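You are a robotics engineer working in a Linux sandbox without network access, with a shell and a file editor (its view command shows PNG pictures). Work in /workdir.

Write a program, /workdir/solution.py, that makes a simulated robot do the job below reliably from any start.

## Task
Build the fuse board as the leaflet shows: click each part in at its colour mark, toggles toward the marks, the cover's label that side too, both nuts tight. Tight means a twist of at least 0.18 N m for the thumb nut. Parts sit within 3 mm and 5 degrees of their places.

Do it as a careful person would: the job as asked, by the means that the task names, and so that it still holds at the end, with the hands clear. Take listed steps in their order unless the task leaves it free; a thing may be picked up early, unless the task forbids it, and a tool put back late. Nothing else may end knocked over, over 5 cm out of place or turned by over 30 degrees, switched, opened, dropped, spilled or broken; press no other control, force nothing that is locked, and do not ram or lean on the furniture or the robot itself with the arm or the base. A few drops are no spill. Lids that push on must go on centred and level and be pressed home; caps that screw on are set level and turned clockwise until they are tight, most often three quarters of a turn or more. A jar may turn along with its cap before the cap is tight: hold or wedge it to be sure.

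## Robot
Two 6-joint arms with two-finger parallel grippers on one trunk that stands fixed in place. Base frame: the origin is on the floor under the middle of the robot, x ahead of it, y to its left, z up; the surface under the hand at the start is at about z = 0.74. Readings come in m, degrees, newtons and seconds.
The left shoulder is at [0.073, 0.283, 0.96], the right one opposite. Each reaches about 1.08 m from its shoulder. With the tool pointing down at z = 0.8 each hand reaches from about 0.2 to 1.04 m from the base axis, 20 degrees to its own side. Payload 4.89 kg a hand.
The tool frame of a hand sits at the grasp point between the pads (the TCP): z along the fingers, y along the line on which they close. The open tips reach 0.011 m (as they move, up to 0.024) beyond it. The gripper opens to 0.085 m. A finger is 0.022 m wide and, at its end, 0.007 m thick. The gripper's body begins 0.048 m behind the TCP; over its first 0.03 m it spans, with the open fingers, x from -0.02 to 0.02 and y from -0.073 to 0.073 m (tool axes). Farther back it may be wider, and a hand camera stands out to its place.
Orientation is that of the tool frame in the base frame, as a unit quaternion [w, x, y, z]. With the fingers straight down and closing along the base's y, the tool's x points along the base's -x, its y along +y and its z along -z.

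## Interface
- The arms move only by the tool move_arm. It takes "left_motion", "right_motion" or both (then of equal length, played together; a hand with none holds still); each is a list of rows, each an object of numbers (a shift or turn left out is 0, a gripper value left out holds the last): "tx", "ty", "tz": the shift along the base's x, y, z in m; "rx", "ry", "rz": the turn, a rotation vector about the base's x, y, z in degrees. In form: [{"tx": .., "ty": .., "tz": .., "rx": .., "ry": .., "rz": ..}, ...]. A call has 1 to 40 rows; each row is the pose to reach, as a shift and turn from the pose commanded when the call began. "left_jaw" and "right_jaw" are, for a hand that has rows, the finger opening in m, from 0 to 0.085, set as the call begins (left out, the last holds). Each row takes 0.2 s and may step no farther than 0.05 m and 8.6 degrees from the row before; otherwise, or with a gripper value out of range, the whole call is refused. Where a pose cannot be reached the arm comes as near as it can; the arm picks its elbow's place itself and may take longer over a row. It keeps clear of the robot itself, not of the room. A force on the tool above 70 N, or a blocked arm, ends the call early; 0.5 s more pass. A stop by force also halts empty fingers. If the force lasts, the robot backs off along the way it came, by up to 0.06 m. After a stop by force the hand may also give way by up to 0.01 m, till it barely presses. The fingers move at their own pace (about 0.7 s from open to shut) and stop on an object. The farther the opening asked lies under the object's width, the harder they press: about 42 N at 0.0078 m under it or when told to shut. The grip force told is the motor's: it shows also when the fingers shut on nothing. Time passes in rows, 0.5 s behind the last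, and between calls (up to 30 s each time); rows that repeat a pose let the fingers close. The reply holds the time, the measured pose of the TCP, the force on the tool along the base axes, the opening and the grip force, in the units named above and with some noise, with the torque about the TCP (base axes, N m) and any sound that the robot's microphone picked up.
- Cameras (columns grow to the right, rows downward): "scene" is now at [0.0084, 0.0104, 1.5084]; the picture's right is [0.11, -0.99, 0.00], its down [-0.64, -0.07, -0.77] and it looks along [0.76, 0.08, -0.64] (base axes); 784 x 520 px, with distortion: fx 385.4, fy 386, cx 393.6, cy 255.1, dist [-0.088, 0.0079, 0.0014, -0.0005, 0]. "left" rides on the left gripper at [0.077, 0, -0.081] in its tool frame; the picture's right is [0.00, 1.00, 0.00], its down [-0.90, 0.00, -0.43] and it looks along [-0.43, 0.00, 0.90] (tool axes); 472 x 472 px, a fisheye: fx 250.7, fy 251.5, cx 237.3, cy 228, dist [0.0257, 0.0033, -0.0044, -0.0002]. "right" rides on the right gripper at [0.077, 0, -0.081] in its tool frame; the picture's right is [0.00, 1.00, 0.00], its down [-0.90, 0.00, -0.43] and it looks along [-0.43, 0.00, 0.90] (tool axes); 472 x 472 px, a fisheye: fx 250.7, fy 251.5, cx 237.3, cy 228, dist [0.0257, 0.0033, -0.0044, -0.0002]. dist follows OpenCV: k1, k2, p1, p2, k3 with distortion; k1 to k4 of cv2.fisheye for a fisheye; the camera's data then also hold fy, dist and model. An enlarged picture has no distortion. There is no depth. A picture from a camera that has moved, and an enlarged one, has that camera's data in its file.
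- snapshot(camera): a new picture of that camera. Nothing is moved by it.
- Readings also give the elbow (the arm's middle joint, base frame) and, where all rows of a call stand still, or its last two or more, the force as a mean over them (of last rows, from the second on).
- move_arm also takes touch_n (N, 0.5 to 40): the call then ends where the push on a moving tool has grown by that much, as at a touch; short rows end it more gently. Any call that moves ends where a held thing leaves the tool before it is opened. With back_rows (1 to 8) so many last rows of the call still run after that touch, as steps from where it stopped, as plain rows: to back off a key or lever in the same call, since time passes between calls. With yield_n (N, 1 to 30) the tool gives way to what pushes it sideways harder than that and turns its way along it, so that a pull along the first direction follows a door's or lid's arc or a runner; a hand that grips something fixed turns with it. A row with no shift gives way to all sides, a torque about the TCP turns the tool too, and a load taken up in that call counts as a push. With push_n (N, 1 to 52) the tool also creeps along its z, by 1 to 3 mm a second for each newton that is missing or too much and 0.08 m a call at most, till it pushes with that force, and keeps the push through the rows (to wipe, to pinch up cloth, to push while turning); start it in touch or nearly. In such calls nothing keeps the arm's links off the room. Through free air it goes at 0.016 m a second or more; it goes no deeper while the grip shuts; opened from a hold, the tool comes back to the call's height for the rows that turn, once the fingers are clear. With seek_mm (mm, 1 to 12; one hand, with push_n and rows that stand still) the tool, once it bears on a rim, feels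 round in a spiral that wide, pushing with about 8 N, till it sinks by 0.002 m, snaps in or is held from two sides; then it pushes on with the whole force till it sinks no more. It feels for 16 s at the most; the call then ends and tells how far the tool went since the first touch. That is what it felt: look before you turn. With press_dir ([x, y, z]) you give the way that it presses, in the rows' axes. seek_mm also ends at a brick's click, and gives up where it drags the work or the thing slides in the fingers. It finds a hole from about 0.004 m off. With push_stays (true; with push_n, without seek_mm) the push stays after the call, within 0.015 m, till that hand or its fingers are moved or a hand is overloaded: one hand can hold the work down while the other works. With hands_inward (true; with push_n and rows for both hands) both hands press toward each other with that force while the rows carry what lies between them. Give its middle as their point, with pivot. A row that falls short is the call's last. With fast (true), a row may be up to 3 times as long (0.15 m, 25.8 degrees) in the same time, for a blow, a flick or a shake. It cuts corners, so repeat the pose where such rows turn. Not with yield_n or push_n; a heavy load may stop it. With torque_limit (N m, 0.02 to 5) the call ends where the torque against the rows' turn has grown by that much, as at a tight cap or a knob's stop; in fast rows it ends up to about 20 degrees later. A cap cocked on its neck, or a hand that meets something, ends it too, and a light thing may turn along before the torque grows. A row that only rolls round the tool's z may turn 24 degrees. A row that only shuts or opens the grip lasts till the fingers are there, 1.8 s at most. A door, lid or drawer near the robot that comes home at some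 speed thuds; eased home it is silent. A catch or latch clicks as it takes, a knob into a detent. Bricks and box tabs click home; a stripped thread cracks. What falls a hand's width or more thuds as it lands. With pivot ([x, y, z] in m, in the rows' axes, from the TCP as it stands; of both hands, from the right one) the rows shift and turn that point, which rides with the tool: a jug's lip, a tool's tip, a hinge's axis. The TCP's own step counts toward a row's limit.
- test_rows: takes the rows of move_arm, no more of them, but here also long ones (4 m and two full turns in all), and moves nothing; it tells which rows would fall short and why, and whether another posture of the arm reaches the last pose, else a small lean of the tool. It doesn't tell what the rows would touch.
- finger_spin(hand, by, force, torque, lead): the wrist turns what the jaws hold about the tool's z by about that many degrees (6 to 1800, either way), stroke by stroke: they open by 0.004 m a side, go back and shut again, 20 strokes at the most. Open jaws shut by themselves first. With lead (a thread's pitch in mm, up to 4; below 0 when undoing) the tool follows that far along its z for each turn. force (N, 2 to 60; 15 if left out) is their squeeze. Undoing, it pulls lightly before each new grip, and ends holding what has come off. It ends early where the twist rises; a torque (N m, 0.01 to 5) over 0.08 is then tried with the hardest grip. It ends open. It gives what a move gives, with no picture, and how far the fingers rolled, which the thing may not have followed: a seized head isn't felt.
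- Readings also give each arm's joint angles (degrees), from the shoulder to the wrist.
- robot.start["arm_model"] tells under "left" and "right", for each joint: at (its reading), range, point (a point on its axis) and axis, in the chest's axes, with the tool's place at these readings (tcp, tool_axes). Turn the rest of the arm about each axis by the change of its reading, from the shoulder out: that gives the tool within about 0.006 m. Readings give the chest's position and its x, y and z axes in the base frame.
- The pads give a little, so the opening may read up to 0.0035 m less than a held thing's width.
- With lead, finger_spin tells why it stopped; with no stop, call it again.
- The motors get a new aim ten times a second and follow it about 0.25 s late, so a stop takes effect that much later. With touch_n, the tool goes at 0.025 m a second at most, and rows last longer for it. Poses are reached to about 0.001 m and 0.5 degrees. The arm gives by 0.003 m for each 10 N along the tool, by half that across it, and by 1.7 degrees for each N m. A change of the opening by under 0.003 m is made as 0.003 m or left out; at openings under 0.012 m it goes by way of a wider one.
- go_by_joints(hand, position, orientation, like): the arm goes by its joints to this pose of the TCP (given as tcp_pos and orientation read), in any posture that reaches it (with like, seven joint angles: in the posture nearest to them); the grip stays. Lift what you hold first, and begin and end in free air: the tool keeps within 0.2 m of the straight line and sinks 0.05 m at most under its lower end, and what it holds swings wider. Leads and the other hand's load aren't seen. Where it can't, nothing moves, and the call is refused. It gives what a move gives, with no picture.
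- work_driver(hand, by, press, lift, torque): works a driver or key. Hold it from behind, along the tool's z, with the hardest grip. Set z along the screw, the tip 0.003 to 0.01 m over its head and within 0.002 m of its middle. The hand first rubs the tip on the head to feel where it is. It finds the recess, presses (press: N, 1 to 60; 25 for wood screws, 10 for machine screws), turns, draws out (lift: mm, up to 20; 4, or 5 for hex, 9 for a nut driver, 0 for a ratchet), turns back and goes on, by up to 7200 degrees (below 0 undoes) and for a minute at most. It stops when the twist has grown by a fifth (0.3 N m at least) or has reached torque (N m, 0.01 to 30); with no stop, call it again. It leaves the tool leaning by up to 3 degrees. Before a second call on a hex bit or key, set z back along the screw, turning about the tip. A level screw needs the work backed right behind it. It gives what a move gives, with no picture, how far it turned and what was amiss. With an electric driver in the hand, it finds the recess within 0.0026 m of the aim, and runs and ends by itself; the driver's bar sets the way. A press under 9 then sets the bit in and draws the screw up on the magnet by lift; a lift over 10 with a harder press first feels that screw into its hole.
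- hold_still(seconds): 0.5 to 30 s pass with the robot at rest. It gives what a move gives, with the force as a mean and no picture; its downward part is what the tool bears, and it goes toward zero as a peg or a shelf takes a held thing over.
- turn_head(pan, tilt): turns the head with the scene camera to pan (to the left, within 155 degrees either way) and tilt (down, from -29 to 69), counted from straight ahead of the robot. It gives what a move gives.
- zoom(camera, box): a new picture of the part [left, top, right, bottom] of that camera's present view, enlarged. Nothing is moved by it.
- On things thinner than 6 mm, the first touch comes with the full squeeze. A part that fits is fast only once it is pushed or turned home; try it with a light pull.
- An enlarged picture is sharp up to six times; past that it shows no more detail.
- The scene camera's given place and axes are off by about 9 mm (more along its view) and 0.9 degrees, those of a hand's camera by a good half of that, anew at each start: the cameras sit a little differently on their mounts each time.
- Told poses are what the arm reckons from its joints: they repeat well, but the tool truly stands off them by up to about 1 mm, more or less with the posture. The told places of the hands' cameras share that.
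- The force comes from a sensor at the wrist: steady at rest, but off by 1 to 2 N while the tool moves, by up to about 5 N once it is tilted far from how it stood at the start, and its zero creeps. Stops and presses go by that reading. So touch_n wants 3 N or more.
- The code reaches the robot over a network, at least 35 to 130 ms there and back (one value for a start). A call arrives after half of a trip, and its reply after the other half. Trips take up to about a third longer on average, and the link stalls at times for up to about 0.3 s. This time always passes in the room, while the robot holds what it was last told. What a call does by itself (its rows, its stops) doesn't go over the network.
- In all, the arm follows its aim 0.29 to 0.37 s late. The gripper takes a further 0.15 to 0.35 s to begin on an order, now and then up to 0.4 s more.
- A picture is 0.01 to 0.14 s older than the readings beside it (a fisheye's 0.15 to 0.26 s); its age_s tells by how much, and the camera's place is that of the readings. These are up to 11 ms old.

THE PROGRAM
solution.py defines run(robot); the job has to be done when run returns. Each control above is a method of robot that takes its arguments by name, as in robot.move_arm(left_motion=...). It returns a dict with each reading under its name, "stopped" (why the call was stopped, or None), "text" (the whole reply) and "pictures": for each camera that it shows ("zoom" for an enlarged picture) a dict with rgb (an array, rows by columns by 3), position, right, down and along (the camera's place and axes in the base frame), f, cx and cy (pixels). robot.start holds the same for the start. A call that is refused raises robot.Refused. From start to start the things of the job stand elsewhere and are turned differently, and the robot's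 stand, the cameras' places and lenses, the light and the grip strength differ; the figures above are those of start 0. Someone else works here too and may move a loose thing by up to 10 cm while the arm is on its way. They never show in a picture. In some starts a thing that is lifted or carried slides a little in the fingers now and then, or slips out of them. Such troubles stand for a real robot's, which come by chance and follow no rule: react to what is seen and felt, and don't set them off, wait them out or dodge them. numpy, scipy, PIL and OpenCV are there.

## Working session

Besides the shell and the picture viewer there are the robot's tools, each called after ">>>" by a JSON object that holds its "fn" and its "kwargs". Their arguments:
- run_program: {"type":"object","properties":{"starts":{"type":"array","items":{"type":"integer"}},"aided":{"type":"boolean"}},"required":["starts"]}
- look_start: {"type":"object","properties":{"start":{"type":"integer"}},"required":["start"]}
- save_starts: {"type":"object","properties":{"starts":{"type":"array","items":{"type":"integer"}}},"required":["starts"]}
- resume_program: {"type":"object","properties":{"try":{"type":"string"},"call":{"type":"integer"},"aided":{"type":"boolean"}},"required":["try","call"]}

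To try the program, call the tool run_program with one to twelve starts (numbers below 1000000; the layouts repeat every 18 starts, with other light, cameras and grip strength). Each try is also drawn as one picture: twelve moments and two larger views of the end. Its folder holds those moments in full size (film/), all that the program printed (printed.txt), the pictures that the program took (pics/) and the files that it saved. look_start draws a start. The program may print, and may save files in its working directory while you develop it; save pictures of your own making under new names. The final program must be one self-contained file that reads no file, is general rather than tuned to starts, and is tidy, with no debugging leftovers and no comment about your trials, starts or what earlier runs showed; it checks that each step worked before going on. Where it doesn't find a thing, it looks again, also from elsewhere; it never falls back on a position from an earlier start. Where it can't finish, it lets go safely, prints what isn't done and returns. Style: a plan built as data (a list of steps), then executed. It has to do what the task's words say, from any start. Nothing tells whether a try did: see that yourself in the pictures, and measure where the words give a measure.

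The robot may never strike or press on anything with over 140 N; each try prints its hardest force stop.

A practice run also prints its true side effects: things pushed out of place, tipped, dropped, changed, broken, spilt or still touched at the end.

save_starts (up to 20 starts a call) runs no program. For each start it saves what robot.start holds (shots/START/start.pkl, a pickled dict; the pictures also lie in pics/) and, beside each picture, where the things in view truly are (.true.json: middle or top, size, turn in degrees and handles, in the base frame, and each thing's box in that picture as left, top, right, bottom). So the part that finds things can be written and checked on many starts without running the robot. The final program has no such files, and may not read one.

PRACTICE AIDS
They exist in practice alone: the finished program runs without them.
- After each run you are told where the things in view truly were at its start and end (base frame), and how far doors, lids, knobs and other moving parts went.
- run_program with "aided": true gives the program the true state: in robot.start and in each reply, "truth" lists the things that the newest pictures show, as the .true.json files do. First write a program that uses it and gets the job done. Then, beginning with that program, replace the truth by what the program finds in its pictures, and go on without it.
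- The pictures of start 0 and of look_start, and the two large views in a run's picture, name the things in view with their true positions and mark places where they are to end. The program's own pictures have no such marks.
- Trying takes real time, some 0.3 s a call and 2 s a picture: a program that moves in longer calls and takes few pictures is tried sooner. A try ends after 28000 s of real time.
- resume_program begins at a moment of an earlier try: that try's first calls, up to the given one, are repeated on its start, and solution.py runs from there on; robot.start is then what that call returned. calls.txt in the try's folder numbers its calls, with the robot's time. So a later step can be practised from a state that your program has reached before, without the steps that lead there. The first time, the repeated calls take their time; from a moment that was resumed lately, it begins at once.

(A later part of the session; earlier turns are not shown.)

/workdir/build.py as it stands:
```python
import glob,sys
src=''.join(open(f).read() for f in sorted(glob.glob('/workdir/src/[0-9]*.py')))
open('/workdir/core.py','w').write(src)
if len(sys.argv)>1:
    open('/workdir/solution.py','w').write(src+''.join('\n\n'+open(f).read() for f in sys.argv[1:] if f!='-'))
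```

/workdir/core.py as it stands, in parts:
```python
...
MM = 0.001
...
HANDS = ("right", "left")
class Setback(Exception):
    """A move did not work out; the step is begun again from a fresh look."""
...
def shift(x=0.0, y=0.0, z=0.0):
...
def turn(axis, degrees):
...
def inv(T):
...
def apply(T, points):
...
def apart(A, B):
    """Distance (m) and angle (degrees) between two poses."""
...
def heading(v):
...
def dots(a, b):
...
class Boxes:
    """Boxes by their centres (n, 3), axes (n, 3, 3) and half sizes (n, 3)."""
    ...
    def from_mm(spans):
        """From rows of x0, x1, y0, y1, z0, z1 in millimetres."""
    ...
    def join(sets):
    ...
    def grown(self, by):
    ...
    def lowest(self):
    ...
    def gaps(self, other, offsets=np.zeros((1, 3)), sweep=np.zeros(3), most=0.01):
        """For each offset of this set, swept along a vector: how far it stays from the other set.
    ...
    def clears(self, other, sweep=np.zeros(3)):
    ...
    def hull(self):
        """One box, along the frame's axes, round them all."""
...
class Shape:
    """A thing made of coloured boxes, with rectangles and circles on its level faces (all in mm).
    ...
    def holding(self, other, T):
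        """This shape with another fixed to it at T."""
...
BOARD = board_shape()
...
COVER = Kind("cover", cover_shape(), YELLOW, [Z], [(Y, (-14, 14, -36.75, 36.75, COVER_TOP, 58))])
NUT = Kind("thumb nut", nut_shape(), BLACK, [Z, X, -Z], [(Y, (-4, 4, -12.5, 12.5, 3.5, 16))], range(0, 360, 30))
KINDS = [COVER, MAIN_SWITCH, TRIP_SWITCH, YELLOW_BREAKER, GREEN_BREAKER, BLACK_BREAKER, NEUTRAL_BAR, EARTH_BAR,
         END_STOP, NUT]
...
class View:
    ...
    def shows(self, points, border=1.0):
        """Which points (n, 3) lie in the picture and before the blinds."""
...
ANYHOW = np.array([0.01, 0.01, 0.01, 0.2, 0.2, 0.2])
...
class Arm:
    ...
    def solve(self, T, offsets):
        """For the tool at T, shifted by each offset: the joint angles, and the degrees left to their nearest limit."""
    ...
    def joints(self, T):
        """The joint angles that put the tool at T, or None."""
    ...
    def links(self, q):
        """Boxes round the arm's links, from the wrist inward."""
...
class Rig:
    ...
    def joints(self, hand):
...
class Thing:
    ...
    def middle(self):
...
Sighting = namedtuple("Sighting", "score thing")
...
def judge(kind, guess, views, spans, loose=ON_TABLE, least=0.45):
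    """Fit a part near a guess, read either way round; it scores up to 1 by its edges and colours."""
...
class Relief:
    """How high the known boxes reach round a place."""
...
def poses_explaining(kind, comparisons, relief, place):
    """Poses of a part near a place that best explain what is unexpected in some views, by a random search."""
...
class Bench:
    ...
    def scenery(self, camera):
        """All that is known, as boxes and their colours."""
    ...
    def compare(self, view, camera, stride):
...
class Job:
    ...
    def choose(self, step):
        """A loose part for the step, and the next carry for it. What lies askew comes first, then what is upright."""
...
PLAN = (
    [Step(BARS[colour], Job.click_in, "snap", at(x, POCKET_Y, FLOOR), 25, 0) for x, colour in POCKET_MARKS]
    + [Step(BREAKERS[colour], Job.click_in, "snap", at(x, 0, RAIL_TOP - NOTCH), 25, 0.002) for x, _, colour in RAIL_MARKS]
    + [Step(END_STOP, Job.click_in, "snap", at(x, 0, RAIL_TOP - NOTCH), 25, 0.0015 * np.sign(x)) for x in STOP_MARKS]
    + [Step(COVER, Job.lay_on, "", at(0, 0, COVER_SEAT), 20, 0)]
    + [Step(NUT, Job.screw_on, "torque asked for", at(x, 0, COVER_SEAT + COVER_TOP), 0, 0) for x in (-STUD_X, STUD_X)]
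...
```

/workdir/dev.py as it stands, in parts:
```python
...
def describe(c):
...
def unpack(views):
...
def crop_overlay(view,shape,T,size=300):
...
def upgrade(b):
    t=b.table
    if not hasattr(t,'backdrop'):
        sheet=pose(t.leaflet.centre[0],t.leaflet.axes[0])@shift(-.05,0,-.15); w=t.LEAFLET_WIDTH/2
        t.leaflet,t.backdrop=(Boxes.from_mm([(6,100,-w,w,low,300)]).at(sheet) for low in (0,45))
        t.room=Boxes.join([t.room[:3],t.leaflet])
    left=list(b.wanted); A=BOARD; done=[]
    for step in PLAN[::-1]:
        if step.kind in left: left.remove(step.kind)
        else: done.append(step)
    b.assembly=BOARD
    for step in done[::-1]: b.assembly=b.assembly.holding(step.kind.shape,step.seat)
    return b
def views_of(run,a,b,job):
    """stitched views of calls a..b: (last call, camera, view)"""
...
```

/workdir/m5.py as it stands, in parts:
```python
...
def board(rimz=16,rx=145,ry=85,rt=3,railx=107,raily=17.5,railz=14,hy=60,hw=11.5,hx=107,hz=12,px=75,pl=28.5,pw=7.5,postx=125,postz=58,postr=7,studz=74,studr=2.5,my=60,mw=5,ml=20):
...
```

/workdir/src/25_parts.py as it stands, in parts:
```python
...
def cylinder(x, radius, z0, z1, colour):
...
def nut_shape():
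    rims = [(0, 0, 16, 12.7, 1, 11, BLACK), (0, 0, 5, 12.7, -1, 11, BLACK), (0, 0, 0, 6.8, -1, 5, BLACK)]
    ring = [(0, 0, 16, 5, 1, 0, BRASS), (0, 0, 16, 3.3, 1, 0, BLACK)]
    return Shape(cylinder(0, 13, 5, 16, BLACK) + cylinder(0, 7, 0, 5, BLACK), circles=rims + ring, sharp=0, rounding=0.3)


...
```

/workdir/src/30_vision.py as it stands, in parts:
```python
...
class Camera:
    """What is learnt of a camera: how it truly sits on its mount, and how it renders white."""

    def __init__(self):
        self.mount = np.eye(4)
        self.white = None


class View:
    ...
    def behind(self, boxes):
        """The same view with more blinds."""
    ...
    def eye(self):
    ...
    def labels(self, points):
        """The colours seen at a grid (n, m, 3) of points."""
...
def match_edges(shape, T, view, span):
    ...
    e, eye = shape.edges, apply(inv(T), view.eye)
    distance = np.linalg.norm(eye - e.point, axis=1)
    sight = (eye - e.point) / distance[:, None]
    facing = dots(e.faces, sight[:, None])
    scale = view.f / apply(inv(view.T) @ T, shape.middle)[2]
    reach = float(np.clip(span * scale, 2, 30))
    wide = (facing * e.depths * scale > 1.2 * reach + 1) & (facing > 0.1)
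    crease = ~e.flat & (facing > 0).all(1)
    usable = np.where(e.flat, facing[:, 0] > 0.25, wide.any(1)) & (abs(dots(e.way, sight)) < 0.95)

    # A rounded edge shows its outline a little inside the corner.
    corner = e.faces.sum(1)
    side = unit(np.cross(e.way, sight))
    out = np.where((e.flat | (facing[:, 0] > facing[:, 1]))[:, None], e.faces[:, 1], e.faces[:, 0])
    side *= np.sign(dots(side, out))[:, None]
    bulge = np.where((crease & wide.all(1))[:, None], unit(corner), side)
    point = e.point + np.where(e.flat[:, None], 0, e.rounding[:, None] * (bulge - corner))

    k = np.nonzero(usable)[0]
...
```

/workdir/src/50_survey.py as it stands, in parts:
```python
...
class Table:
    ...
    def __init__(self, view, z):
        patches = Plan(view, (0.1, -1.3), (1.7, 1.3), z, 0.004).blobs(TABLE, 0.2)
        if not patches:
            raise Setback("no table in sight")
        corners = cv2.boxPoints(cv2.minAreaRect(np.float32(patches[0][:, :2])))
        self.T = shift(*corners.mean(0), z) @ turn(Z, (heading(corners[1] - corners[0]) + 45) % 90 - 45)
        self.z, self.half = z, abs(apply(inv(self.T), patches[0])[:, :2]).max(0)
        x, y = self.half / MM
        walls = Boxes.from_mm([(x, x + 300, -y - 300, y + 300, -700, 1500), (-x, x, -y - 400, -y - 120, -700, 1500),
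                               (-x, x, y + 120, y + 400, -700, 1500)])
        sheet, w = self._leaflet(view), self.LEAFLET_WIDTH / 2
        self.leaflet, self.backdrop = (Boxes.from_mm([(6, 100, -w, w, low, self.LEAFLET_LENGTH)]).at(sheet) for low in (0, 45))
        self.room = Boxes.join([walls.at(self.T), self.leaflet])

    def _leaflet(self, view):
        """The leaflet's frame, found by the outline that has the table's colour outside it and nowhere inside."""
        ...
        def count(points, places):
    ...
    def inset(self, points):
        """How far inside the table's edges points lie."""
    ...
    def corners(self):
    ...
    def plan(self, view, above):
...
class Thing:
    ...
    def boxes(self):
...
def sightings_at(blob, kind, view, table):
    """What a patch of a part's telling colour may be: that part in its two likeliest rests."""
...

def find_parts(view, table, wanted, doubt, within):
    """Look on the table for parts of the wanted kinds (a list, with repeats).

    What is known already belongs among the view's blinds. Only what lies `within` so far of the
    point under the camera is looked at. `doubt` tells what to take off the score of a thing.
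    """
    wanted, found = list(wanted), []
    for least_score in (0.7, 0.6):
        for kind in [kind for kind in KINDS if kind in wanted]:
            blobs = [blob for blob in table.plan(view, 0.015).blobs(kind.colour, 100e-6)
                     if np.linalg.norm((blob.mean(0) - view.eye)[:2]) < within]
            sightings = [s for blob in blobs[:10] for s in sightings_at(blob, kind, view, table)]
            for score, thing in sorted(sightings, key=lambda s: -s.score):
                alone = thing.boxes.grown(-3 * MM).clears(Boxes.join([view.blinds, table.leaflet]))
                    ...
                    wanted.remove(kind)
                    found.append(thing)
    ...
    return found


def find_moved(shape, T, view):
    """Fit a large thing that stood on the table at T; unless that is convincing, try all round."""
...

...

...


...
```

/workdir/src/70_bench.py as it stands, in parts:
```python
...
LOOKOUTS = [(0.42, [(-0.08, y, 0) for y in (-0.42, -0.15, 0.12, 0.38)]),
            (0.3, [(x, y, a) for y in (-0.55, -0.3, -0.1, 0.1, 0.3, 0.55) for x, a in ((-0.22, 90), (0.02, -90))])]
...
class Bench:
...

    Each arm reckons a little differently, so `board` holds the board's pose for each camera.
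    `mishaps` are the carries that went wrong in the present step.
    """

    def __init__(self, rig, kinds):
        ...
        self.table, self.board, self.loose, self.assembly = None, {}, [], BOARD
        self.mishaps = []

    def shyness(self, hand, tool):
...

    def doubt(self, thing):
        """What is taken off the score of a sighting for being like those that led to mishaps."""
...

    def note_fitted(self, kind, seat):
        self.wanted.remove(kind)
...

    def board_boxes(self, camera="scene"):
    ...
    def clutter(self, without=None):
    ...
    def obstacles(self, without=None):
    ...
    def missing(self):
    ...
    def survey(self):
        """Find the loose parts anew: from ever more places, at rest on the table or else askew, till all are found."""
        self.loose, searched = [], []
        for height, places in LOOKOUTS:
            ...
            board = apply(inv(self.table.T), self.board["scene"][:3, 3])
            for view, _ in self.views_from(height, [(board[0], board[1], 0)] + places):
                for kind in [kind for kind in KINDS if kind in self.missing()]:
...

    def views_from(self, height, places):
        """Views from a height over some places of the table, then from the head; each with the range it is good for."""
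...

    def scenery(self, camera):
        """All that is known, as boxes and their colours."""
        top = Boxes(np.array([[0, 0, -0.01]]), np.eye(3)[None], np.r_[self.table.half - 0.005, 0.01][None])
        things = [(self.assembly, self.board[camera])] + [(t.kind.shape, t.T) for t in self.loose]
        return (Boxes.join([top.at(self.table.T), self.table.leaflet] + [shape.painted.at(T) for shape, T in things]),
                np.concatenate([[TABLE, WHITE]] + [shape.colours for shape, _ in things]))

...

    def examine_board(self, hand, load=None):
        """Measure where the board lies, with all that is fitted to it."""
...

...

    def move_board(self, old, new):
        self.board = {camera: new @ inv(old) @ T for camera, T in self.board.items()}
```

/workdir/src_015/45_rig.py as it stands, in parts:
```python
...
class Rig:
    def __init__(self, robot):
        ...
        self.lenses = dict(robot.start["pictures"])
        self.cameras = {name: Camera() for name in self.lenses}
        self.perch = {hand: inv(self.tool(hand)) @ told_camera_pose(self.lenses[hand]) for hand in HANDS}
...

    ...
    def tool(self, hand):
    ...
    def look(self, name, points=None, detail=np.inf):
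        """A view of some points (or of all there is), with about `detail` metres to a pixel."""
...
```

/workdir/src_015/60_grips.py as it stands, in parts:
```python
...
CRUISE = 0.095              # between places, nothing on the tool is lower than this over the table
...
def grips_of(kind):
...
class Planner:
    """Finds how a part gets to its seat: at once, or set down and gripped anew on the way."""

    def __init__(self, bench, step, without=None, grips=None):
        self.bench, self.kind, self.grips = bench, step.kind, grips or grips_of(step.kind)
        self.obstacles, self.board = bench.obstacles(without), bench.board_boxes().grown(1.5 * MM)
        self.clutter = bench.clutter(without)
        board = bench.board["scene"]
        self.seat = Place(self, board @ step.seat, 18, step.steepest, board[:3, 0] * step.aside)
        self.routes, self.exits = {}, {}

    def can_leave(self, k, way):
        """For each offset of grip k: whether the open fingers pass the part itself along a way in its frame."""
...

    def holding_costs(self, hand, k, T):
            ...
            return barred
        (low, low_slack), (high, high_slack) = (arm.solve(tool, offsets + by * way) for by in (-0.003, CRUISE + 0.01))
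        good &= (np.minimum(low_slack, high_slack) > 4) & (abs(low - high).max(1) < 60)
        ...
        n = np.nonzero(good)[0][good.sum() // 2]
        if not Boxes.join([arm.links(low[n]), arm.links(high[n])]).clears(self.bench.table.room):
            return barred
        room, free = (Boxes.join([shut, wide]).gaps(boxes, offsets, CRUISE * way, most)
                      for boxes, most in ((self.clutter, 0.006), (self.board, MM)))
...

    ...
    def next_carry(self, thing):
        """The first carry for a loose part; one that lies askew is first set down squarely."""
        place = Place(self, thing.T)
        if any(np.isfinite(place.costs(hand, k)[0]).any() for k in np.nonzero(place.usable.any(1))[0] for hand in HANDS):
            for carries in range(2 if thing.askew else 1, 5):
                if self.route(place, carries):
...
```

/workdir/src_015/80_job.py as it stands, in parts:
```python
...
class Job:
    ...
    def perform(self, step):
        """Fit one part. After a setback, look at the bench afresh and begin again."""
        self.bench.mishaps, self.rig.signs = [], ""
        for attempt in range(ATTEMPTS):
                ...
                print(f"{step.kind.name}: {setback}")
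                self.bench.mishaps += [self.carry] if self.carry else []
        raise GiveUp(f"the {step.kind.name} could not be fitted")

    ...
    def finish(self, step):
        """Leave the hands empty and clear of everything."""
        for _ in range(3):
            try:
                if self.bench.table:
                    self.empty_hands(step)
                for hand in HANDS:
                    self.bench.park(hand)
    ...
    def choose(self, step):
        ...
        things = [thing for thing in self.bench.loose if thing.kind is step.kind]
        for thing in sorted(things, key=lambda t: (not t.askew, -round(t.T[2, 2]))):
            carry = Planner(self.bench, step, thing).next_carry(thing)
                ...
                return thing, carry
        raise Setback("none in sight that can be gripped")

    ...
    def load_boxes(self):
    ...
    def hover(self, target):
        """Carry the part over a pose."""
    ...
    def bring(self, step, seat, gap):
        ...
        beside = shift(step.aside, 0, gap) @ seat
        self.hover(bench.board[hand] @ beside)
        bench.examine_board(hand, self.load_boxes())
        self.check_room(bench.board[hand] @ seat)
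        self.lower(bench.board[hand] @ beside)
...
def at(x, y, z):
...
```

```bash
cd /workdir && python3 - <<'EOF'
def sub(f,a,b,n=1):
    s=open(f).read(); assert s.count(a)>=1,(f,a); open(f,'w').write(s.replace(a,b) if n==0 else s.replace(a,b,n))
def cut(f,a,b,new):
    s=open(f).read(); i=s.index(a); j=s.index(b,i); open(f,'w').write(s[:i]+new+s[j:])
sub('src/30_vision.py','''    def __init__(self):
        self.mount = np.eye(4)
        self.white = None''','''    def __init__(self, name):
        self.name, self.mount, self.white = name, np.eye(4), None''')
sub('src/45_rig.py',"{name: Camera() for","{name: Camera(name) for")
f='src/50_survey.py'
sub(f,'''        sheet, w = self._leaflet(view)''','''        self.top = Boxes.from_mm([(5 - x, x - 5, 5 - y, y - 5, -40, 0)]).at(self.T)
        sheet, w = self._leaflet(view)''')
cut(f,'def find_parts','def find_moved','''def find_parts(view, table, wanted, within, doubtful):
    """Look on the table for parts of the wanted kinds (a list, with repeats).

    What is known already belongs among the view's blinds. Only what lies `within` so far of the
    point under the camera counts, and nothing near the `doubtful` points.
    """
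    def credible(thing):
        alone = thing.boxes.grown(-3 * MM).clears(Boxes.join([view.blinds, table.leaflet]))
        whole = HIDDEN not in view.labels(thing.boxes.grown(4 * MM).corners()[None])
        doubted = any(np.linalg.norm(thing.middle - point) < 0.03 for point in doubtful)
        return alone and whole and not doubted and table.inset(thing.middle) > -0.005

    wanted, found = list(wanted), []
    for least_score in (0.7, 0.6):
        for kind in [kind for kind in KINDS if kind in wanted]:
            blobs = [blob for blob in table.plan(view, 0.015).blobs(kind.colour, 100e-6)
                     if np.linalg.norm((blob.mean(0) - view.eye)[:2]) < within]
            sightings = [s for blob in blobs[:10] for s in sightings_at(blob, kind, view, table)]
            for score, thing in sorted(sightings, key=lambda s: -s.score):
                if kind in wanted and score > least_score and credible(thing):
                    wanted.remove(kind)
                    found.append(thing)
                    view = view.behind(thing.boxes.grown(MM))
    return found


''')
f='src/60_grips.py'
cut(f,'    """Finds how a part gets','        board = bench.board["scene"]','''    """Finds how a part gets to its seat: at once, or set down and gripped anew on the way.

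    To get a part out of a corner, the fingers may come closer than usual by `squeeze`.
    """

    def __init__(self, bench, step, without=None, grips=None, squeeze=0.0):
        self.bench, self.kind, self.grips, self.squeeze = bench, step.kind, grips or grips_of(step.kind), squeeze
        self.board, self.clutter = bench.board_boxes().grown(1.5 * MM - squeeze), bench.clutter(without).grown(-1.6 * squeeze)
        self.obstacles = bench.obstacles(without)
        self.surroundings = Boxes.join([self.obstacles, bench.table.top])
''')
sub(f,'''        if not Boxes.join([arm.links(low[n]), arm.links(high[n])]).clears(self.bench.table.room):
            return barred
''','''        good &= Boxes.join([arm.links(low[n]), arm.links(high[n])]).gaps(self.surroundings, offsets - offsets[n], most=0.005) > 0.004
        if not good.any():
            return barred
''')
sub(f,'one that lies askew is first','one that lies askew or in a corner is first')
sub(f,'2 if thing.askew else 1','2 if thing.askew or self.squeeze else 1')
f='src/70_bench.py'
sub(f,'''    `mishaps` are the carries that went wrong in the present step.''','''    `mishaps` are the carries that went wrong in the present step, and `doubtful` the points
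    where a part then turned out not to lie as it seemed.''')
sub(f,"        self.mishaps = []\n","        self.mishaps, self.doubtful = [], []\n")
cut(f,'    def doubt(self','    def note_fitted','')
cut(f,'        self.loose, searched = [], []','            for view, _ in self.views_from(height','''        self.loose, searched, doubtful = [], [], self.doubtful
        for height, places in LOOKOUTS:
            for view, within in self.views_from(height, places):
                self.loose += find_parts(view.behind(self.blinds()), self.table, self.missing(), within, doubtful)
                if not self.missing():
                    return
            doubtful = []
''')
sub(f,"self.views_from(height, [(board[0], board[1], 0)] + places)","self.views_from(height, [self.before_board()] + places)")
sub(f,'''    def views_from(''','''    def before_board(self):
        x, y, _ = apply(inv(self.table.T), self.board["scene"][:3, 3])
        return x - 0.08, y, 0

    def views_from(''')
sub(f,'''        top = Boxes(np.array([[0, 0, -0.01]]), np.eye(3)[None], np.r_[self.table.half - 0.005, 0.01][None])
''','')
sub(f,"[top.at(self.table.T), self.table.leaflet]","[self.table.top, self.table.leaflet]")
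cut(f,'    def examine_board','    def move_board','''    def examine_board(self, hand, load):
        """Measure where the board lies, with all that is fitted to it; returns how far it was off."""
        T, blinds = self.board[hand], Boxes.join([t.boxes for t in self.loose] + [load.at(self.rig.tool(hand))])
        view = self.rig.look(hand, self.assembly.hull.at(T).corners(), 0.0005).behind(blinds.grown(MM))
        found = find_moved(self.assembly, T, view)
        if found.support < 0.3:
            raise Setback("the board is not where it was")
        self.move_board(T, found.T)
        return apart(T, found.T)[0]

    def find_board_again(self):
        """See from high up whether the board has been moved, and where to."""
        for view, _ in self.views_from(0.38, [self.before_board()]):
            T = self.board[view.camera.name]
            found = find_moved(self.assembly, T, view.behind(self.table.backdrop))
            if found.support > 0.4:
                if np.greater(apart(T, found.T), (0.003, 1)).any():
                    self.move_board(T, shift(*found.T[:2, 3], T[2, 3]) @ turn(Z, heading(found.T[:, 0])))
                return

''')
f='src/80_job.py'
sub(f,'''self.bench.mishaps, self.rig.signs = [], ""''','''self.bench.mishaps, self.bench.doubtful, self.rig.signs = [], [], ""''')
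sub(f,'''                self.bench.mishaps += [self.carry] if self.carry else []
''','''                if self.carry:
                    self.bench.mishaps.append(self.carry)
                    self.bench.doubtful += [] if self.load else [apply(self.carry.source, step.kind.shape.middle)]
''')
cut(f,'        for thing in sorted(things','        raise Setback("none in sight','''        things.sort(key=lambda thing: (not thing.askew, -round(thing.T[2, 2])))
        for squeeze, thing in itertools.product((0, 0.0012, 0.0025), things):
            carry = Planner(self.bench, step, thing, squeeze=squeeze).next_carry(thing)
            if carry:
                return thing, carry
''')
sub(f,'''        self.hover(bench.board[hand] @ beside)
        bench.examine_board(hand, self.load_boxes())
''','''        for _ in range(3):
            self.hover(bench.board[hand] @ beside)
            if bench.examine_board(hand, self.load_boxes()) < 0.004:
                break
''')
s=open('dev.py').read()
s=s.replace("    left=list(b.wanted); A=BOARD","    x,y=t.half/MM; t.top=Boxes.from_mm([(5-x,x-5,5-y,y-5,-40,0)]).at(t.T); b.doubtful=[]\n    if b.rig:\n        for k,c in b.rig.cameras.items(): c.name=k\n    left=list(b.wanted); A=BOARD")
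open('dev.py','w').write(s)
EOF
python3 build.py; cat t5.py | head -50
```

```text
from dev import *
import sys
# offline planner dry run from the 'learnt' checkpoint of a run
for r in sys.argv[1:]:
    import glob
    job,_=pickle.load(open(sorted(glob.glob(f'runs/{r}/ck*.pkl'))[0],'rb')); b=job.bench
    b.assembly=BOARD; b.mishaps=[]
    for t in b.loose: t.askew=False
    for step in PLAN:
        o=[]
        for n in range(5):
            t0=time.time()
            try: thing,c=job.choose(step)
            except Setback as e: o.append(str(e)); break
            o.append(f"{time.time()-t0:.0f}s {c.hand[0]} c{c.cost:.1f} w{c.width*1e3:.0f} L{np.degrees(np.arccos(min(1,-(c.source@c.grip)[2,2]))):.0f}>{np.degrees(np.arccos(min(1,-(c.target@c.grip)[2,2]))):.0f} {np.round(c.grip[:3,3]*1e3).astype(int)}".replace('  ',' '))
            thing.T=c.target
            if c.final: b.loose.remove(thing); b.assembly=b.assembly.holding(step.kind.shape,step.seat); break
        print(f"{step.kind.name[:7]:7}",' | '.join(o))
    print('rss',resource.getrusage(0).ru_maxrss//1024)
```

```bash
cd /workdir && cat > t5.py <<'EOF'
from dev import *
import sys,glob
for r in sys.argv[1:]:
    job,_=pickle.load(open(sorted(glob.glob(f'runs/{r}/ck*.pkl'))[0],'rb')); b=upgrade(job.bench)
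    b.assembly=BOARD; b.mishaps=[]
    for t in b.loose: t.askew=False
    out=[]; t0=time.time()
    for step in PLAN:
        o=[]
        for n in range(5):
            try: thing,c=job.choose(step)
            except Setback as e: o.append('FAIL'); break
            L=lambda T:f'{np.degrees(np.arccos(min(1,-(T@c.grip)[2,2]))):.0f}'
            o.append(f"{L(c.source)}>{L(c.target)}" if not c.final or L(c.source)!='0' else '.')
            thing.T=c.target
            if c.final: b.loose.remove(thing); b.assembly=b.assembly.holding(step.kind.shape,step.seat); break
        out.append(','.join(o))
    print(r,f'{time.time()-t0:.0f}s',' '.join(out),np.round(c.grip[:3,3]*1e3,1))
EOF
python3 t5.py 015_start20 015_start22 015_start24 015_start29 015_start33 015_start34 > v/o1.txt & python3 t5.py 013_start2 013_start4 013_start6 013_start7 013_start9; wait; cat v/o1.txt
```

```text
013_start2 37s 30>60,. 40>50,. 55>35,. 0>0,45>45,. 30>60,. 40>50,. 40>50,. 55>35,. 50>40,. 55>35,. 45>45,. 0>0,50>40,5>5 0>0,50>40,5>5 . . . [ 0.   0.  27.4]
013_start4 22s 45>45,. 55>35,. 55>35,5>5 30>30,45>45,. 0>0,50>40,. 40>50,. 25>25,40>50,. 40>50,. 40>50,. 40>50,. 40>50,. 45>45,5>5 40>50,5>5 . . . [ 0.   0.  27.4]
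013_start6 20s 55>35,. 30>60,. 55>35,. 35>55,. 50>40,. 30>60,. 40>50,. 45>45,. 40>50,. 30>60,. 10>10,40>50,. 30>60,. 40>50,5>5 . . . [-7.5  0.  26.4]
013_start7 16s 50>40,. 50>40,. 30>60,. 45>45,. 45>45,. 30>60,. 50>40,. 40>50,. 45>45,. 40>50,. 45>45,. 40>50,5>5 60>30,5>5 . . . [ 0.   0.  27.4]
013_start9 25s 50>40,. 55>35,. 55>35,. 20>20,45>45,. 50>40,. 40>50,. 35>55,. 40>50,. 40>50,. 40>50,. 40>50,. 0>0,30>60,5>5 0>0,30>60,5>5 . . 0>0,. [ 0.   0.  27.4]
015_start20 34s 30>60,. 40>50,. 55>35,. 0>0,45>45,. 30>60,. 40>50,. 40>50,. 50>40,. 40>50,. 40>50,. 50>40,. 0>0,50>40,5>5 0>0,50>40,5>5 . . . [ 0.   0.  27.4]
015_start22 23s 50>40,. 55>35,. 55>35,5>5 30>30,45>45,. 0>0,50>40,. 55>35,. 25>25,40>50,. 40>50,. 40>50,. 40>50,. 40>50,. 40>50,5>5 60>30,5>5 . . . [ 0.   0.  27.4]
015_start24 19s 55>35,. 55>35,. 55>35,. 40>50,. 50>40,. 30>60,. 40>50,. 45>45,. 50>40,. 30>60,. 10>10,40>50,. 30>60,. 40>50,5>5 . . . [ 9.   0.  26.4]
015_start29 16s 55>35,. 55>35,. 40>50,. 35>55,. 45>45,. 40>50,. 40>50,. 40>50,. 40>50,. 35>55,. 50>40,. 30>60,5>5 60>30,5>5 . . . [ 0.   0.  27.4]
015_start33 22s 40>50,. 0>0,30>60,. 55>35,. 50>40,. 50>40,. 30>60,. 40>50,. 50>40,. 40>50,. 30>60,. 30>60,. 30>60,5>5 40>50,5>5 . . . [ 0.   0.  27.4]
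015_start34 19s 50>40,. 45>45,45>45,. 55>35,. 35>55,. 45>45,. 40>50,. 45>45,. 45>45,. 40>50,. 40>50,. 45>45,. 55>35,. 60>30,5>5 . . . [ 0.   0.  26.4]
```

```bash
cd /workdir && cat > t13.py <<'EOF'
from dev import *
import sys,glob
for r in ('015_start24','013_start6'):
    job,_=pickle.load(open(sorted(glob.glob(f'runs/{r}/ck*.pkl'))[0],'rb')); b=upgrade(job.bench); b.mishaps=[]
    for s in PLAN[:14]: b.assembly=b.assembly.holding(s.kind.shape,s.seat)
    b.loose=[t for t in b.loose if t.kind is NUT]
    print(b.board['scene'][:3,3],[t.middle for t in b.loose], b.table.leaflet.corners()[[0,2]])
    for step in PLAN[14:]:
      for t in b.loose:
        t.askew=False
        P=Planner(b,step,t); c=P.next_carry(t); print(describe(c), b.rig.arms[c.hand].joints(c.source@c.grip).round(), b.rig.arms[c.hand].joints(c.target@c.grip).round())
EOF
python3 t13.py
```

```text
[ 0.7696 -0.0008  0.7394] [array([0.7411, 0.1975, 0.7474]), array([0.5647, 0.3472, 0.7474])] [[ 1.0242 -0.2979  0.7366]
 [ 1.0079  0.1198  0.7366]]
left cost1.3 w25 lean 0->0 tcp[ 0.   0.  27.4] from [0.741 0.198] to [0.769 0.126] up[0 0 1] F [  7.  45.  84. 130.  90.  41.] [ 12.  47.  71. 118.  90. -77.]
left cost1.3 w25 lean 0->0 tcp[ 0.   0.  27.4] from [0.565 0.347] to [0.769 0.126] up[0 0 1] F [ -7.  26. 122. 148.  90.  23.] [ 12.  47.  71. 118.  90. -77.]
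left cost2.3 w25 lean 0->0 tcp[ 9.   0.  26.4] from [0.741 0.198] to [ 0.77  -0.128] up[0 0 1] F [   7.   46.   84.  130.   90. -110.] [29. 67. 32. 99. 90. -1.]
left cost2.3 w25 lean 0->0 tcp[ 9.   0.  26.4] from [0.565 0.347] to [ 0.77  -0.128] up[0 0 1] F [ -6.  26. 123. 149.  90.  54.] [29. 67. 32. 99. 90. -1.]
[ 0.7698 -0.0004  0.7396] [array([0.7438, 0.1989, 0.7477]), array([0.5695, 0.3551, 0.7476])] [[ 1.0075 -0.2984  0.7368]
 [ 1.0074  0.1196  0.7368]]
left cost1.3 w25 lean 0->0 tcp[ 0.   0.  27.4] from [0.744 0.199] to [0.769 0.127] up[0 0 1] F [  7.  45.  84. 129.  90.  43.] [ 12.  47.  71. 118.  90. -77.]
left cost1.3 w25 lean 0->0 tcp[ 0.   0.  27.4] from [0.569 0.355] to [0.769 0.127] up[0 0 1] F [ -8.  26. 122. 148.  90.  25.] [ 12.  47.  71. 118.  90. -77.]
left cost1.8 w25 lean 0->0 tcp[-7.5  0.  26.4] from [0.744 0.199] to [ 0.77  -0.127] up[0 0 1] F [  8.  46.  83. 129.  90. 103.] [29. 67. 32. 99. 90. -1.]
left cost1.8 w25 lean 0->0 tcp[-7.5  0.  26.4] from [0.569 0.355] to [ 0.77  -0.127] up[0 0 1] F [ -9.  26. 122. 148.  90. -96.] [29. 67. 32. 99. 90. -1.]
```

```bash
cd /workdir && python3 - <<'EOF'
def sub(f,a,b,n=1):
    s=open(f).read(); assert s.count(a)>=1,(f,a); open(f,'w').write(s.replace(a,b) if n==0 else s.replace(a,b,n))
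sub('src/60_grips.py','''        (low, low_slack), (high, high_slack) = (arm.solve(tool, offsets + by * way) for by in (-0.003, CRUISE + 0.01))''',
'''        rise = max(0.05, self.bench.table.z + CRUISE - self.kind.shape.hull.at(T).lowest()) + 0.01
        (low, low_slack), (high, high_slack) = (arm.solve(tool, offsets + by * way) for by in (-0.003, rise))''')
EOF
python3 build.py; python3 t13.py | grep -c "tcp\[ 0.   0. "; cat > t14.py <<'EOF'
from dev import *
import sys,glob,re
ims=[]
for r in sys.argv[2:]:
    job,e=pickle.load(open(sorted(glob.glob(f'runs/{r}/ck*.pkl'))[0],'rb')); b=upgrade(job.bench); b.mishaps=[]
    nuts=[t for t in b.loose if t.kind is NUT]; b.loose=[t for t in b.loose if t.kind is not NUT]
    o=[]
    for n,c,v in views_of(r,80,min(e['n'],116),job):
        v=v.behind(b.blinds()); within=np.inf if c=='scene' else .3
        S=[s for blob in b.table.plan(v,.015).blobs(BLACK,100e-6)[:10] if np.linalg.norm((blob.mean(0)-v.eye)[:2])<within for s in sightings_at(blob,NUT,v,b.table)]
        for t in nuts:
            if v.shows(t.middle[None],20)[0] and np.linalg.norm((t.middle-v.eye)[:2])<within:
                near=sorted([s for s in S if np.linalg.norm(s.thing.middle-t.middle)<.02],key=lambda s:-s.score)
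                o.append(c[0]+':'+'/'.join(f"{s.score*100:.0f}{'lud'[int(round(s.thing.T[2,2]))]}" for s in near))
                if not near or near[0].score<.7 or near[0].thing.T[2,2]<.9: ims.append(cv2.putText(crop_overlay(v,NUT.shape,t.T,150),f'{r[9:]} {n} {o[-1]}',(2,14),0,.4,(0,255,255)))
        for s in S:
            if s.score>.55 and all(np.linalg.norm(s.thing.middle-t.middle)>=.02 for t in nuts) and s.thing.boxes.grown(-3*MM).clears(v.blinds):
                o.append(f'FALSE{s.score:.2f}'); ims.append(cv2.putText(crop_overlay(v,NUT.shape,s.thing.T,150),f'{r[9:]} {n} {o[-1]}',(2,14),0,.4,(0,0,255)))
    print(r,*o)
pickle.dump(ims,open(f'v/ims{sys.argv[1]}.pkl','wb'))
EOF
cat > sheet.py <<'EOF'
import pickle,sys,cv2,numpy as np
ims=sum((pickle.load(open(f'v/ims{k}.pkl','rb')) for k in sys.argv[1:]),[])[:32]
n=1200//ims[0].shape[1]; ims+=[ims[0]*0]*(-len(ims)%n)
cv2.imwrite('v/a.jpg',np.vstack([np.hstack(ims[k:k+n]) for k in range(0,len(ims),n)]))
EOF
python3 t14.py 1 015_start20 015_start22 015_start24 015_start29 015_start33 015_start34 > v/o1.txt & python3 t14.py 2 013_start2 013_start4 013_start6 013_start7 013_start9; wait; cat v/o1.txt; python3 sheet.py 1 2
```

```text
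8
013_start2 s:58u/52d/0l s:56u/0l/0d
013_start4 l:74u/50d/0l l:74u/0d/0l s:60u/52d/0l s:60u/53d/0l
013_start6 l:65u/52d/0l l:58u/52d/0l s:65u/0l/0d s:69u/0l/0d
013_start7 l:67u/0d/0l l:68u/51d/0l s:73u/0l/0d s:74u/58d/49l
013_start9 l:58u/0l/0d l:54u/52d/0l l:46d/0u/0l l:55u/50d/0l s:63u/56d/0l s:57u/55d/0l
015_start20 s:72u/56d/0l s:67u/58d/0l
015_start22 l:67u/0d/0l l:74u/0d/0l s:67u/57d/0l s:73u/56d/0l
015_start24 l:74u/53d/50l l:69u/0l/0d s:52u/48d/48l s:57u/48d/0l
015_start29 l:57u/47d/0l l:0l s:63u/54d/0l s:67u/55d/0l
015_start33 r:0u/0d/0l s:71u/0l/0d s:73u/0d/0l
015_start34 l:59u/0l/0d l:49d/0u/0l l:0l/0d/0u l:60u/52d/0l s:53u/48d/0l s:58u/53d/0l
```

View /workdir/v/a.jpg

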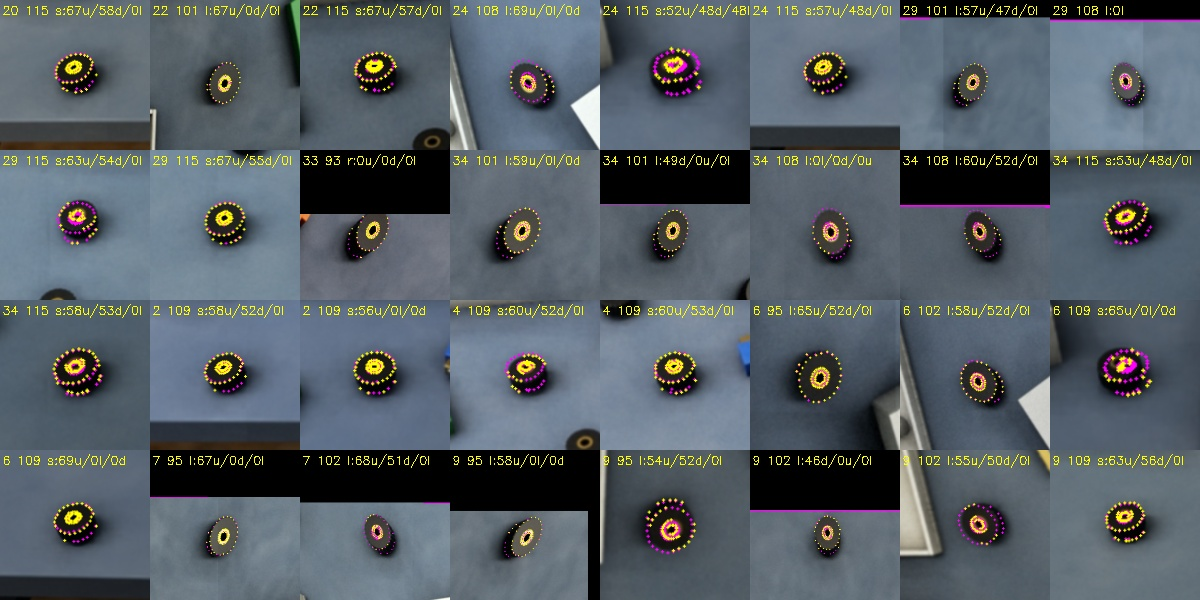

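```bash
cd /workdir && python3 - <<'EOF'
def sub(f,a,b,n=1):
    s=open(f).read(); assert s.count(a)>=1,(f,a); open(f,'w').write(s.replace(a,b) if n==0 else s.replace(a,b,n))
sub('src/30_vision.py','''(abs(dots(e.way, sight)) < 0.95)
''','''(abs(dots(e.way, sight)) < 0.95)
    usable &= (e.colour != BLACK) | ((e.faces @ T[2, :3]).min(1) > -0.7)      # black is lost in its own shadow
''')
sub('src/25_parts.py','''    return Shape(cylinder(0, 13, 5, 16, BLACK) + cylinder(0, 7, 0, 5, BLACK), circles''','''    body = cylinder(0, 13, 5, 16, BLACK) + cylinder(0, 7, 0, 5, BLACK) + cylinder(0, 5, 16, 16.05, BRASS)
    return Shape(body, circles''')
EOF
python3 build.py; python3 t14.py 1 015_start20 015_start22 015_start24 015_start29 015_start33 015_start34 > v/o1.txt & python3 t14.py 2 013_start2 013_start4 013_start6 013_start7 013_start9; wait; cat v/o1.txt; python3 sheet.py 1 2
```

```text
013_start2 s:67u/54d/0l s:66u/50d/0l
013_start4 l:75u/50d/0l l:79u/57d/0l s:67u/55d/0l s:69u/54d/50l
013_start6 l:80u/51d/0l l:69u/52d/0l s:74u/56d/0l s:77u/53d/0l
013_start7 l:71u/51d/0l l:77u/48d/0l s:80u/59d/0l s:82u/61d/0l
013_start9 l:64u/0d/0l l:61u/51d/0l l:63u/49d/0l l:63u/48d/0l s:74u/56d/0l s:67u/60d/0l
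015_start20 s:81u/55d/0l s:78u/57l/55d
015_start22 l:71u/0d/0l l:81u/52d/0l s:80u/62d/0l s:81u/59d/0l
015_start24 l:82u/55d/51l l:76u/47d/0l s:62u/52d/0l s:69u/52d/0l
015_start29 l:61u/50d/0l l:0l/0u s:75u/47d/0l s:76u/53d/0l
015_start33 r:81u/55d/0l FALSE0.59 s:81u/0d/0l s:82u/53d/0l
015_start34 l:63u/0l/0d l:70u/50d/0l l:62u/0l/0d l:70u/53d/0l s:64u/51d/0l s:68u/54d/0l
```

View /workdir/v/a.jpg

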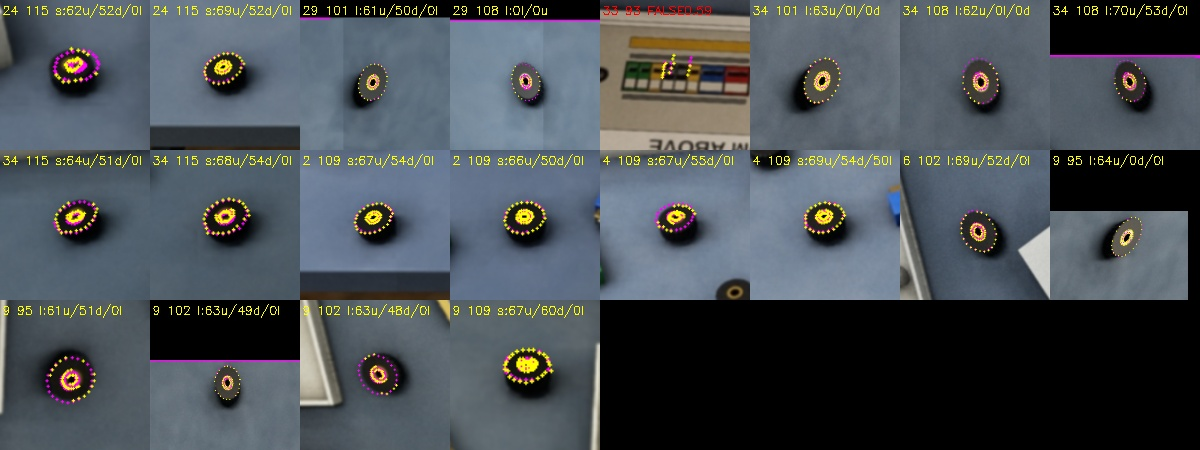

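```bash
cd /workdir && cat > t15.py <<'EOF'
from dev import *
import sys,glob
from multiprocessing import Pool
def one(f):
    b,kind,place,views,truth=pickle.load(open(f,'rb'))
    if len(sys.argv)>2 and sys.argv[2] not in kind.name: return None
    views=unpack(views); b.rig=None; upgrade(b) if not hasattr(b.table,'backdrop') else 0
    if not views: return None
    hand=HANDS[bool(place[1]>0)]
    for v in views:
        if np.linalg.norm(v.blinds.centre[-1]-b.table.leaflet.centre[0])<.05: v.blinds=v.blinds[:-1]
    reach=min(2*kind.shape.radius+.02,.2)
    guesses=poses_explaining(kind,[b.compare(v,hand,2) for v in views],Relief(b.scenery(hand)[0],place,reach+.06),place)
    vs=[v.behind(b.blinds(camera=hand)) for v in views]
    S=sorted([judge(kind,g,vs,(5,3,2,1.2),ANYHOW,.35) for g in guesses],key=lambda s:-s.score)
    T=[t for t in truth if kind.name in t['name'] and not any(np.linalg.norm(l.middle-t['centre'])<.012 for l in b.loose)
       and not any(in_seat(b,kind,t))]
    t=min(T,key=lambda t:np.linalg.norm(place-t['centre']),default=None)
    real=t is not None and np.linalg.norm(place-t['centre'])<.045+(kind is COVER)*.1
    s=S[0] if S else Sighting(0,None)
    e=np.linalg.norm(s.thing.middle-t['centre'])*1e3 if s.score and t else np.nan
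    im=None
    if S and (real and s.score<.7 or not real and s.score>.55 or real and kind is NUT): im=[cv2.putText(crop_overlay(v,kind.shape,s.thing.T,150),f'{f[14:-4]} {s.score:.2f}',(2,14),0,.4,(0,255,255)) for v in (views*2)[:4]]
    return f[5:-4],kind.name,real,s.score,e,t and t['tilt'],s.thing and np.degrees(np.arccos(np.clip(s.thing.T[2,2],-1,1))),im
def in_seat(b,kind,t):
    left=list(b.wanted)
    for step in PLAN[::-1]:
        if step.kind in left: left.remove(step.kind)
        elif step.kind is kind: yield np.linalg.norm(apply(b.board['scene']@step.seat,kind.shape.middle)-t['centre'])<.008
R=[r for r in Pool(2).map(one,sorted(glob.glob(f'runs/{sys.argv[1]}*/h*.pkl')),1) if r]
print('real:',*[f'{r[1][:3]}{r[1].split()[-1][:3]}:{r[3]*100:.0f}/{r[4]:.0f}' for r in R if r[2]])
print('odd:',*[f'{r[0]} {r[1]} {r[3]:.2f} e{r[4]:.0f} tilt{r[5]}/{r[6]};' for r in R if r[2] and (r[3]<.65 or r[4]>4 or abs(r[5]-r[6])>6)],sep='\n')
print('false:',*[f'{r[0][9:]}{r[1][:3]}:{r[3]*100:.0f}' for r in R if not r[2] and r[3]>0], len([r for r in R if not r[2]]))
pickle.dump([i for r in R if r[-1] for i in r[-1]],open('v/ims1.pkl','wb'))
EOF
ls runs/01[345]*/h*.pkl | wc -l; time python3 t15.py 01[45]; python3 sheet.py 1
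```

```text
284
real: blabre:88/1 thunut:80/1 blabre:74/2 grebre:78/1 thunut:87/2 thunut:78/0 thunut:55/2 thunut:81/0 maiswi:87/1 maiswi:87/1 maiswi:87/1 neubar:65/2 maiswi:86/1 maiswi:87/1 maiswi:88/1 neubar:58/1 neubar:74/1 maiswi:86/1 maiswi:88/1 earbar:87/2 grebre:80/2 covcov:0/nan neubar:85/3 thunut:82/2 thunut:81/1 triswi:87/1 thunut:73/1 blabre:81/1 blabre:82/1 thunut:69/1 yelbre:81/1 thunut:72/1 endsto:69/2 thunut:71/1 endsto:69/2 endsto:87/2 thunut:0/nan endsto:68/2 endsto:83/2 thunut:72/1 thunut:42/3 thunut:72/2 thunut:77/1 thunut:75/1 thunut:76/2 grebre:79/1 endsto:89/2 endsto:88/2 endsto:89/2 endsto:90/2 endsto:95/1 endsto:91/2 endsto:83/2 endsto:93/2 endsto:95/2 endsto:94/2 endsto:89/2 endsto:91/2 endsto:95/2 endsto:96/2 endsto:97/2 endsto:94/2 endsto:92/2 endsto:93/2 endsto:94/2 neubar:87/2 earbar:88/2 blabre:0/nan yelbre:78/2 grebre:95/1 thunut:81/1
odd:
015_start20/h1704 thumb nut 0.55 e2 tilt90/147.74434221423164;
015_start22/h0287 neutral bar 0.65 e2 tilt0/0.8670471594083733;
015_start22/h0559 neutral bar 0.58 e1 tilt0/0.1824423165166416;
015_start22/h2321 cover 0.00 enan tilt20/27.43867283718346;
015_start29/h1449 end stop 0.69 e2 tilt13/167.60093927772755;
015_start29/h1604 end stop 0.69 e2 tilt13/167.6853373959038;
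015_start29/h1758 thumb nut 0.00 enan tilt0/136.72991893113027;
015_start29/h1817 end stop 0.68 e2 tilt13/167.8882761974982;
015_start29/h2479 thumb nut 0.42 e3 tilt0/18.98289439623806;
015_start34/h0795 black breaker 0.00 enan tilt10/101.60898112290202;
false: 20/h1553thu:60 20/h1562thu:53 20/h1905thu:59 20/h1914thu:53 20/h2256thu:59 29/h1279thu:65 29/h1681thu:71 29/h1696thu:66 34/h0770bla:56 34/h1640thu:67 213
real	5m18.143s
user	10m15.222s
sys	0m13.300s
```

View /workdir/v/a.jpg

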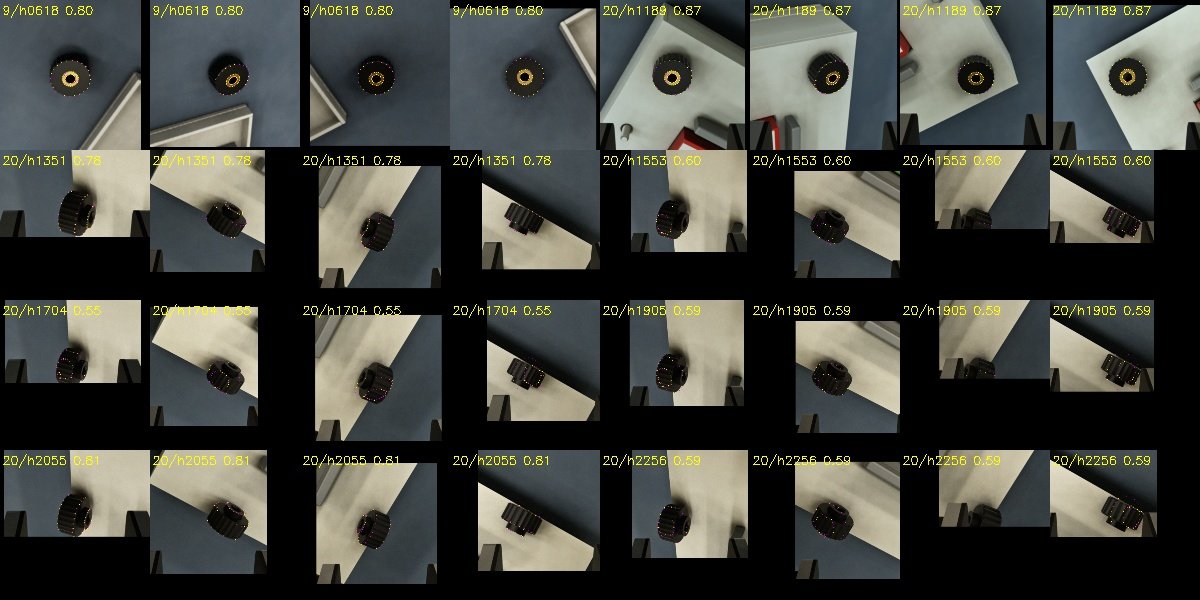

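```bash
cd /workdir && python3 -c "
import pickle; print(len(pickle.load(open('v/ims1.pkl','rb'))))"; diff <(cat src/[0-9]*.py) core.py && echo built
```

```text
136
built
```

```bash
cd /workdir && python3 - <<'EOF'
import pickle,cv2,numpy as np
ims=pickle.load(open('v/ims1.pkl','rb'))[32:]
ims+=[ims[0]*0]*(-len(ims)%8)
cv2.imwrite('v/a.jpg',np.vstack([np.hstack(ims[k:k+8]) for k in range(0,len(ims),8)]))
EOF
grep -h "HUNT #2321" runs/015_start22/printed.txt; grep -h "HUNT #795" runs/015_start34/printed.txt;  grep -h "HUNT #1758\|HUNT #2479\|HUNT #1279\|HUNT #1681" runs/015_start29/printed.txt
```

```text
HUNT #2321 cover at [0.709 0.008 0.759] views4 guesses2 3.2s FOUND cover [ 0  1 -1][0 0 1][-0.    0.33  0.94]
HUNT #795 black breaker at [0.684 0.049 0.765] views4 guesses8 2.0s FOUND black b [ 0 -2  0][0 0 1][0.   0.17 0.99]
HUNT #1279 thumb nut at [ 0.664 -0.044  0.777] views4 guesses8 1.5s none
HUNT #1681 thumb nut at [ 0.668 -0.106  0.764] views4 guesses8 2.0s none
HUNT #1758 thumb nut at [0.518 0.164 0.753] views4 guesses8 2.0s FOUND thumb n [-1  0  0][0 0 1][-0.01  0.    1.  ]
HUNT #2479 thumb nut at [0.53  0.153 0.759] views4 guesses8 1.8s FOUND thumb n [-1  0  0][0 0 1][ 0.01 -0.    1.  ]
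```

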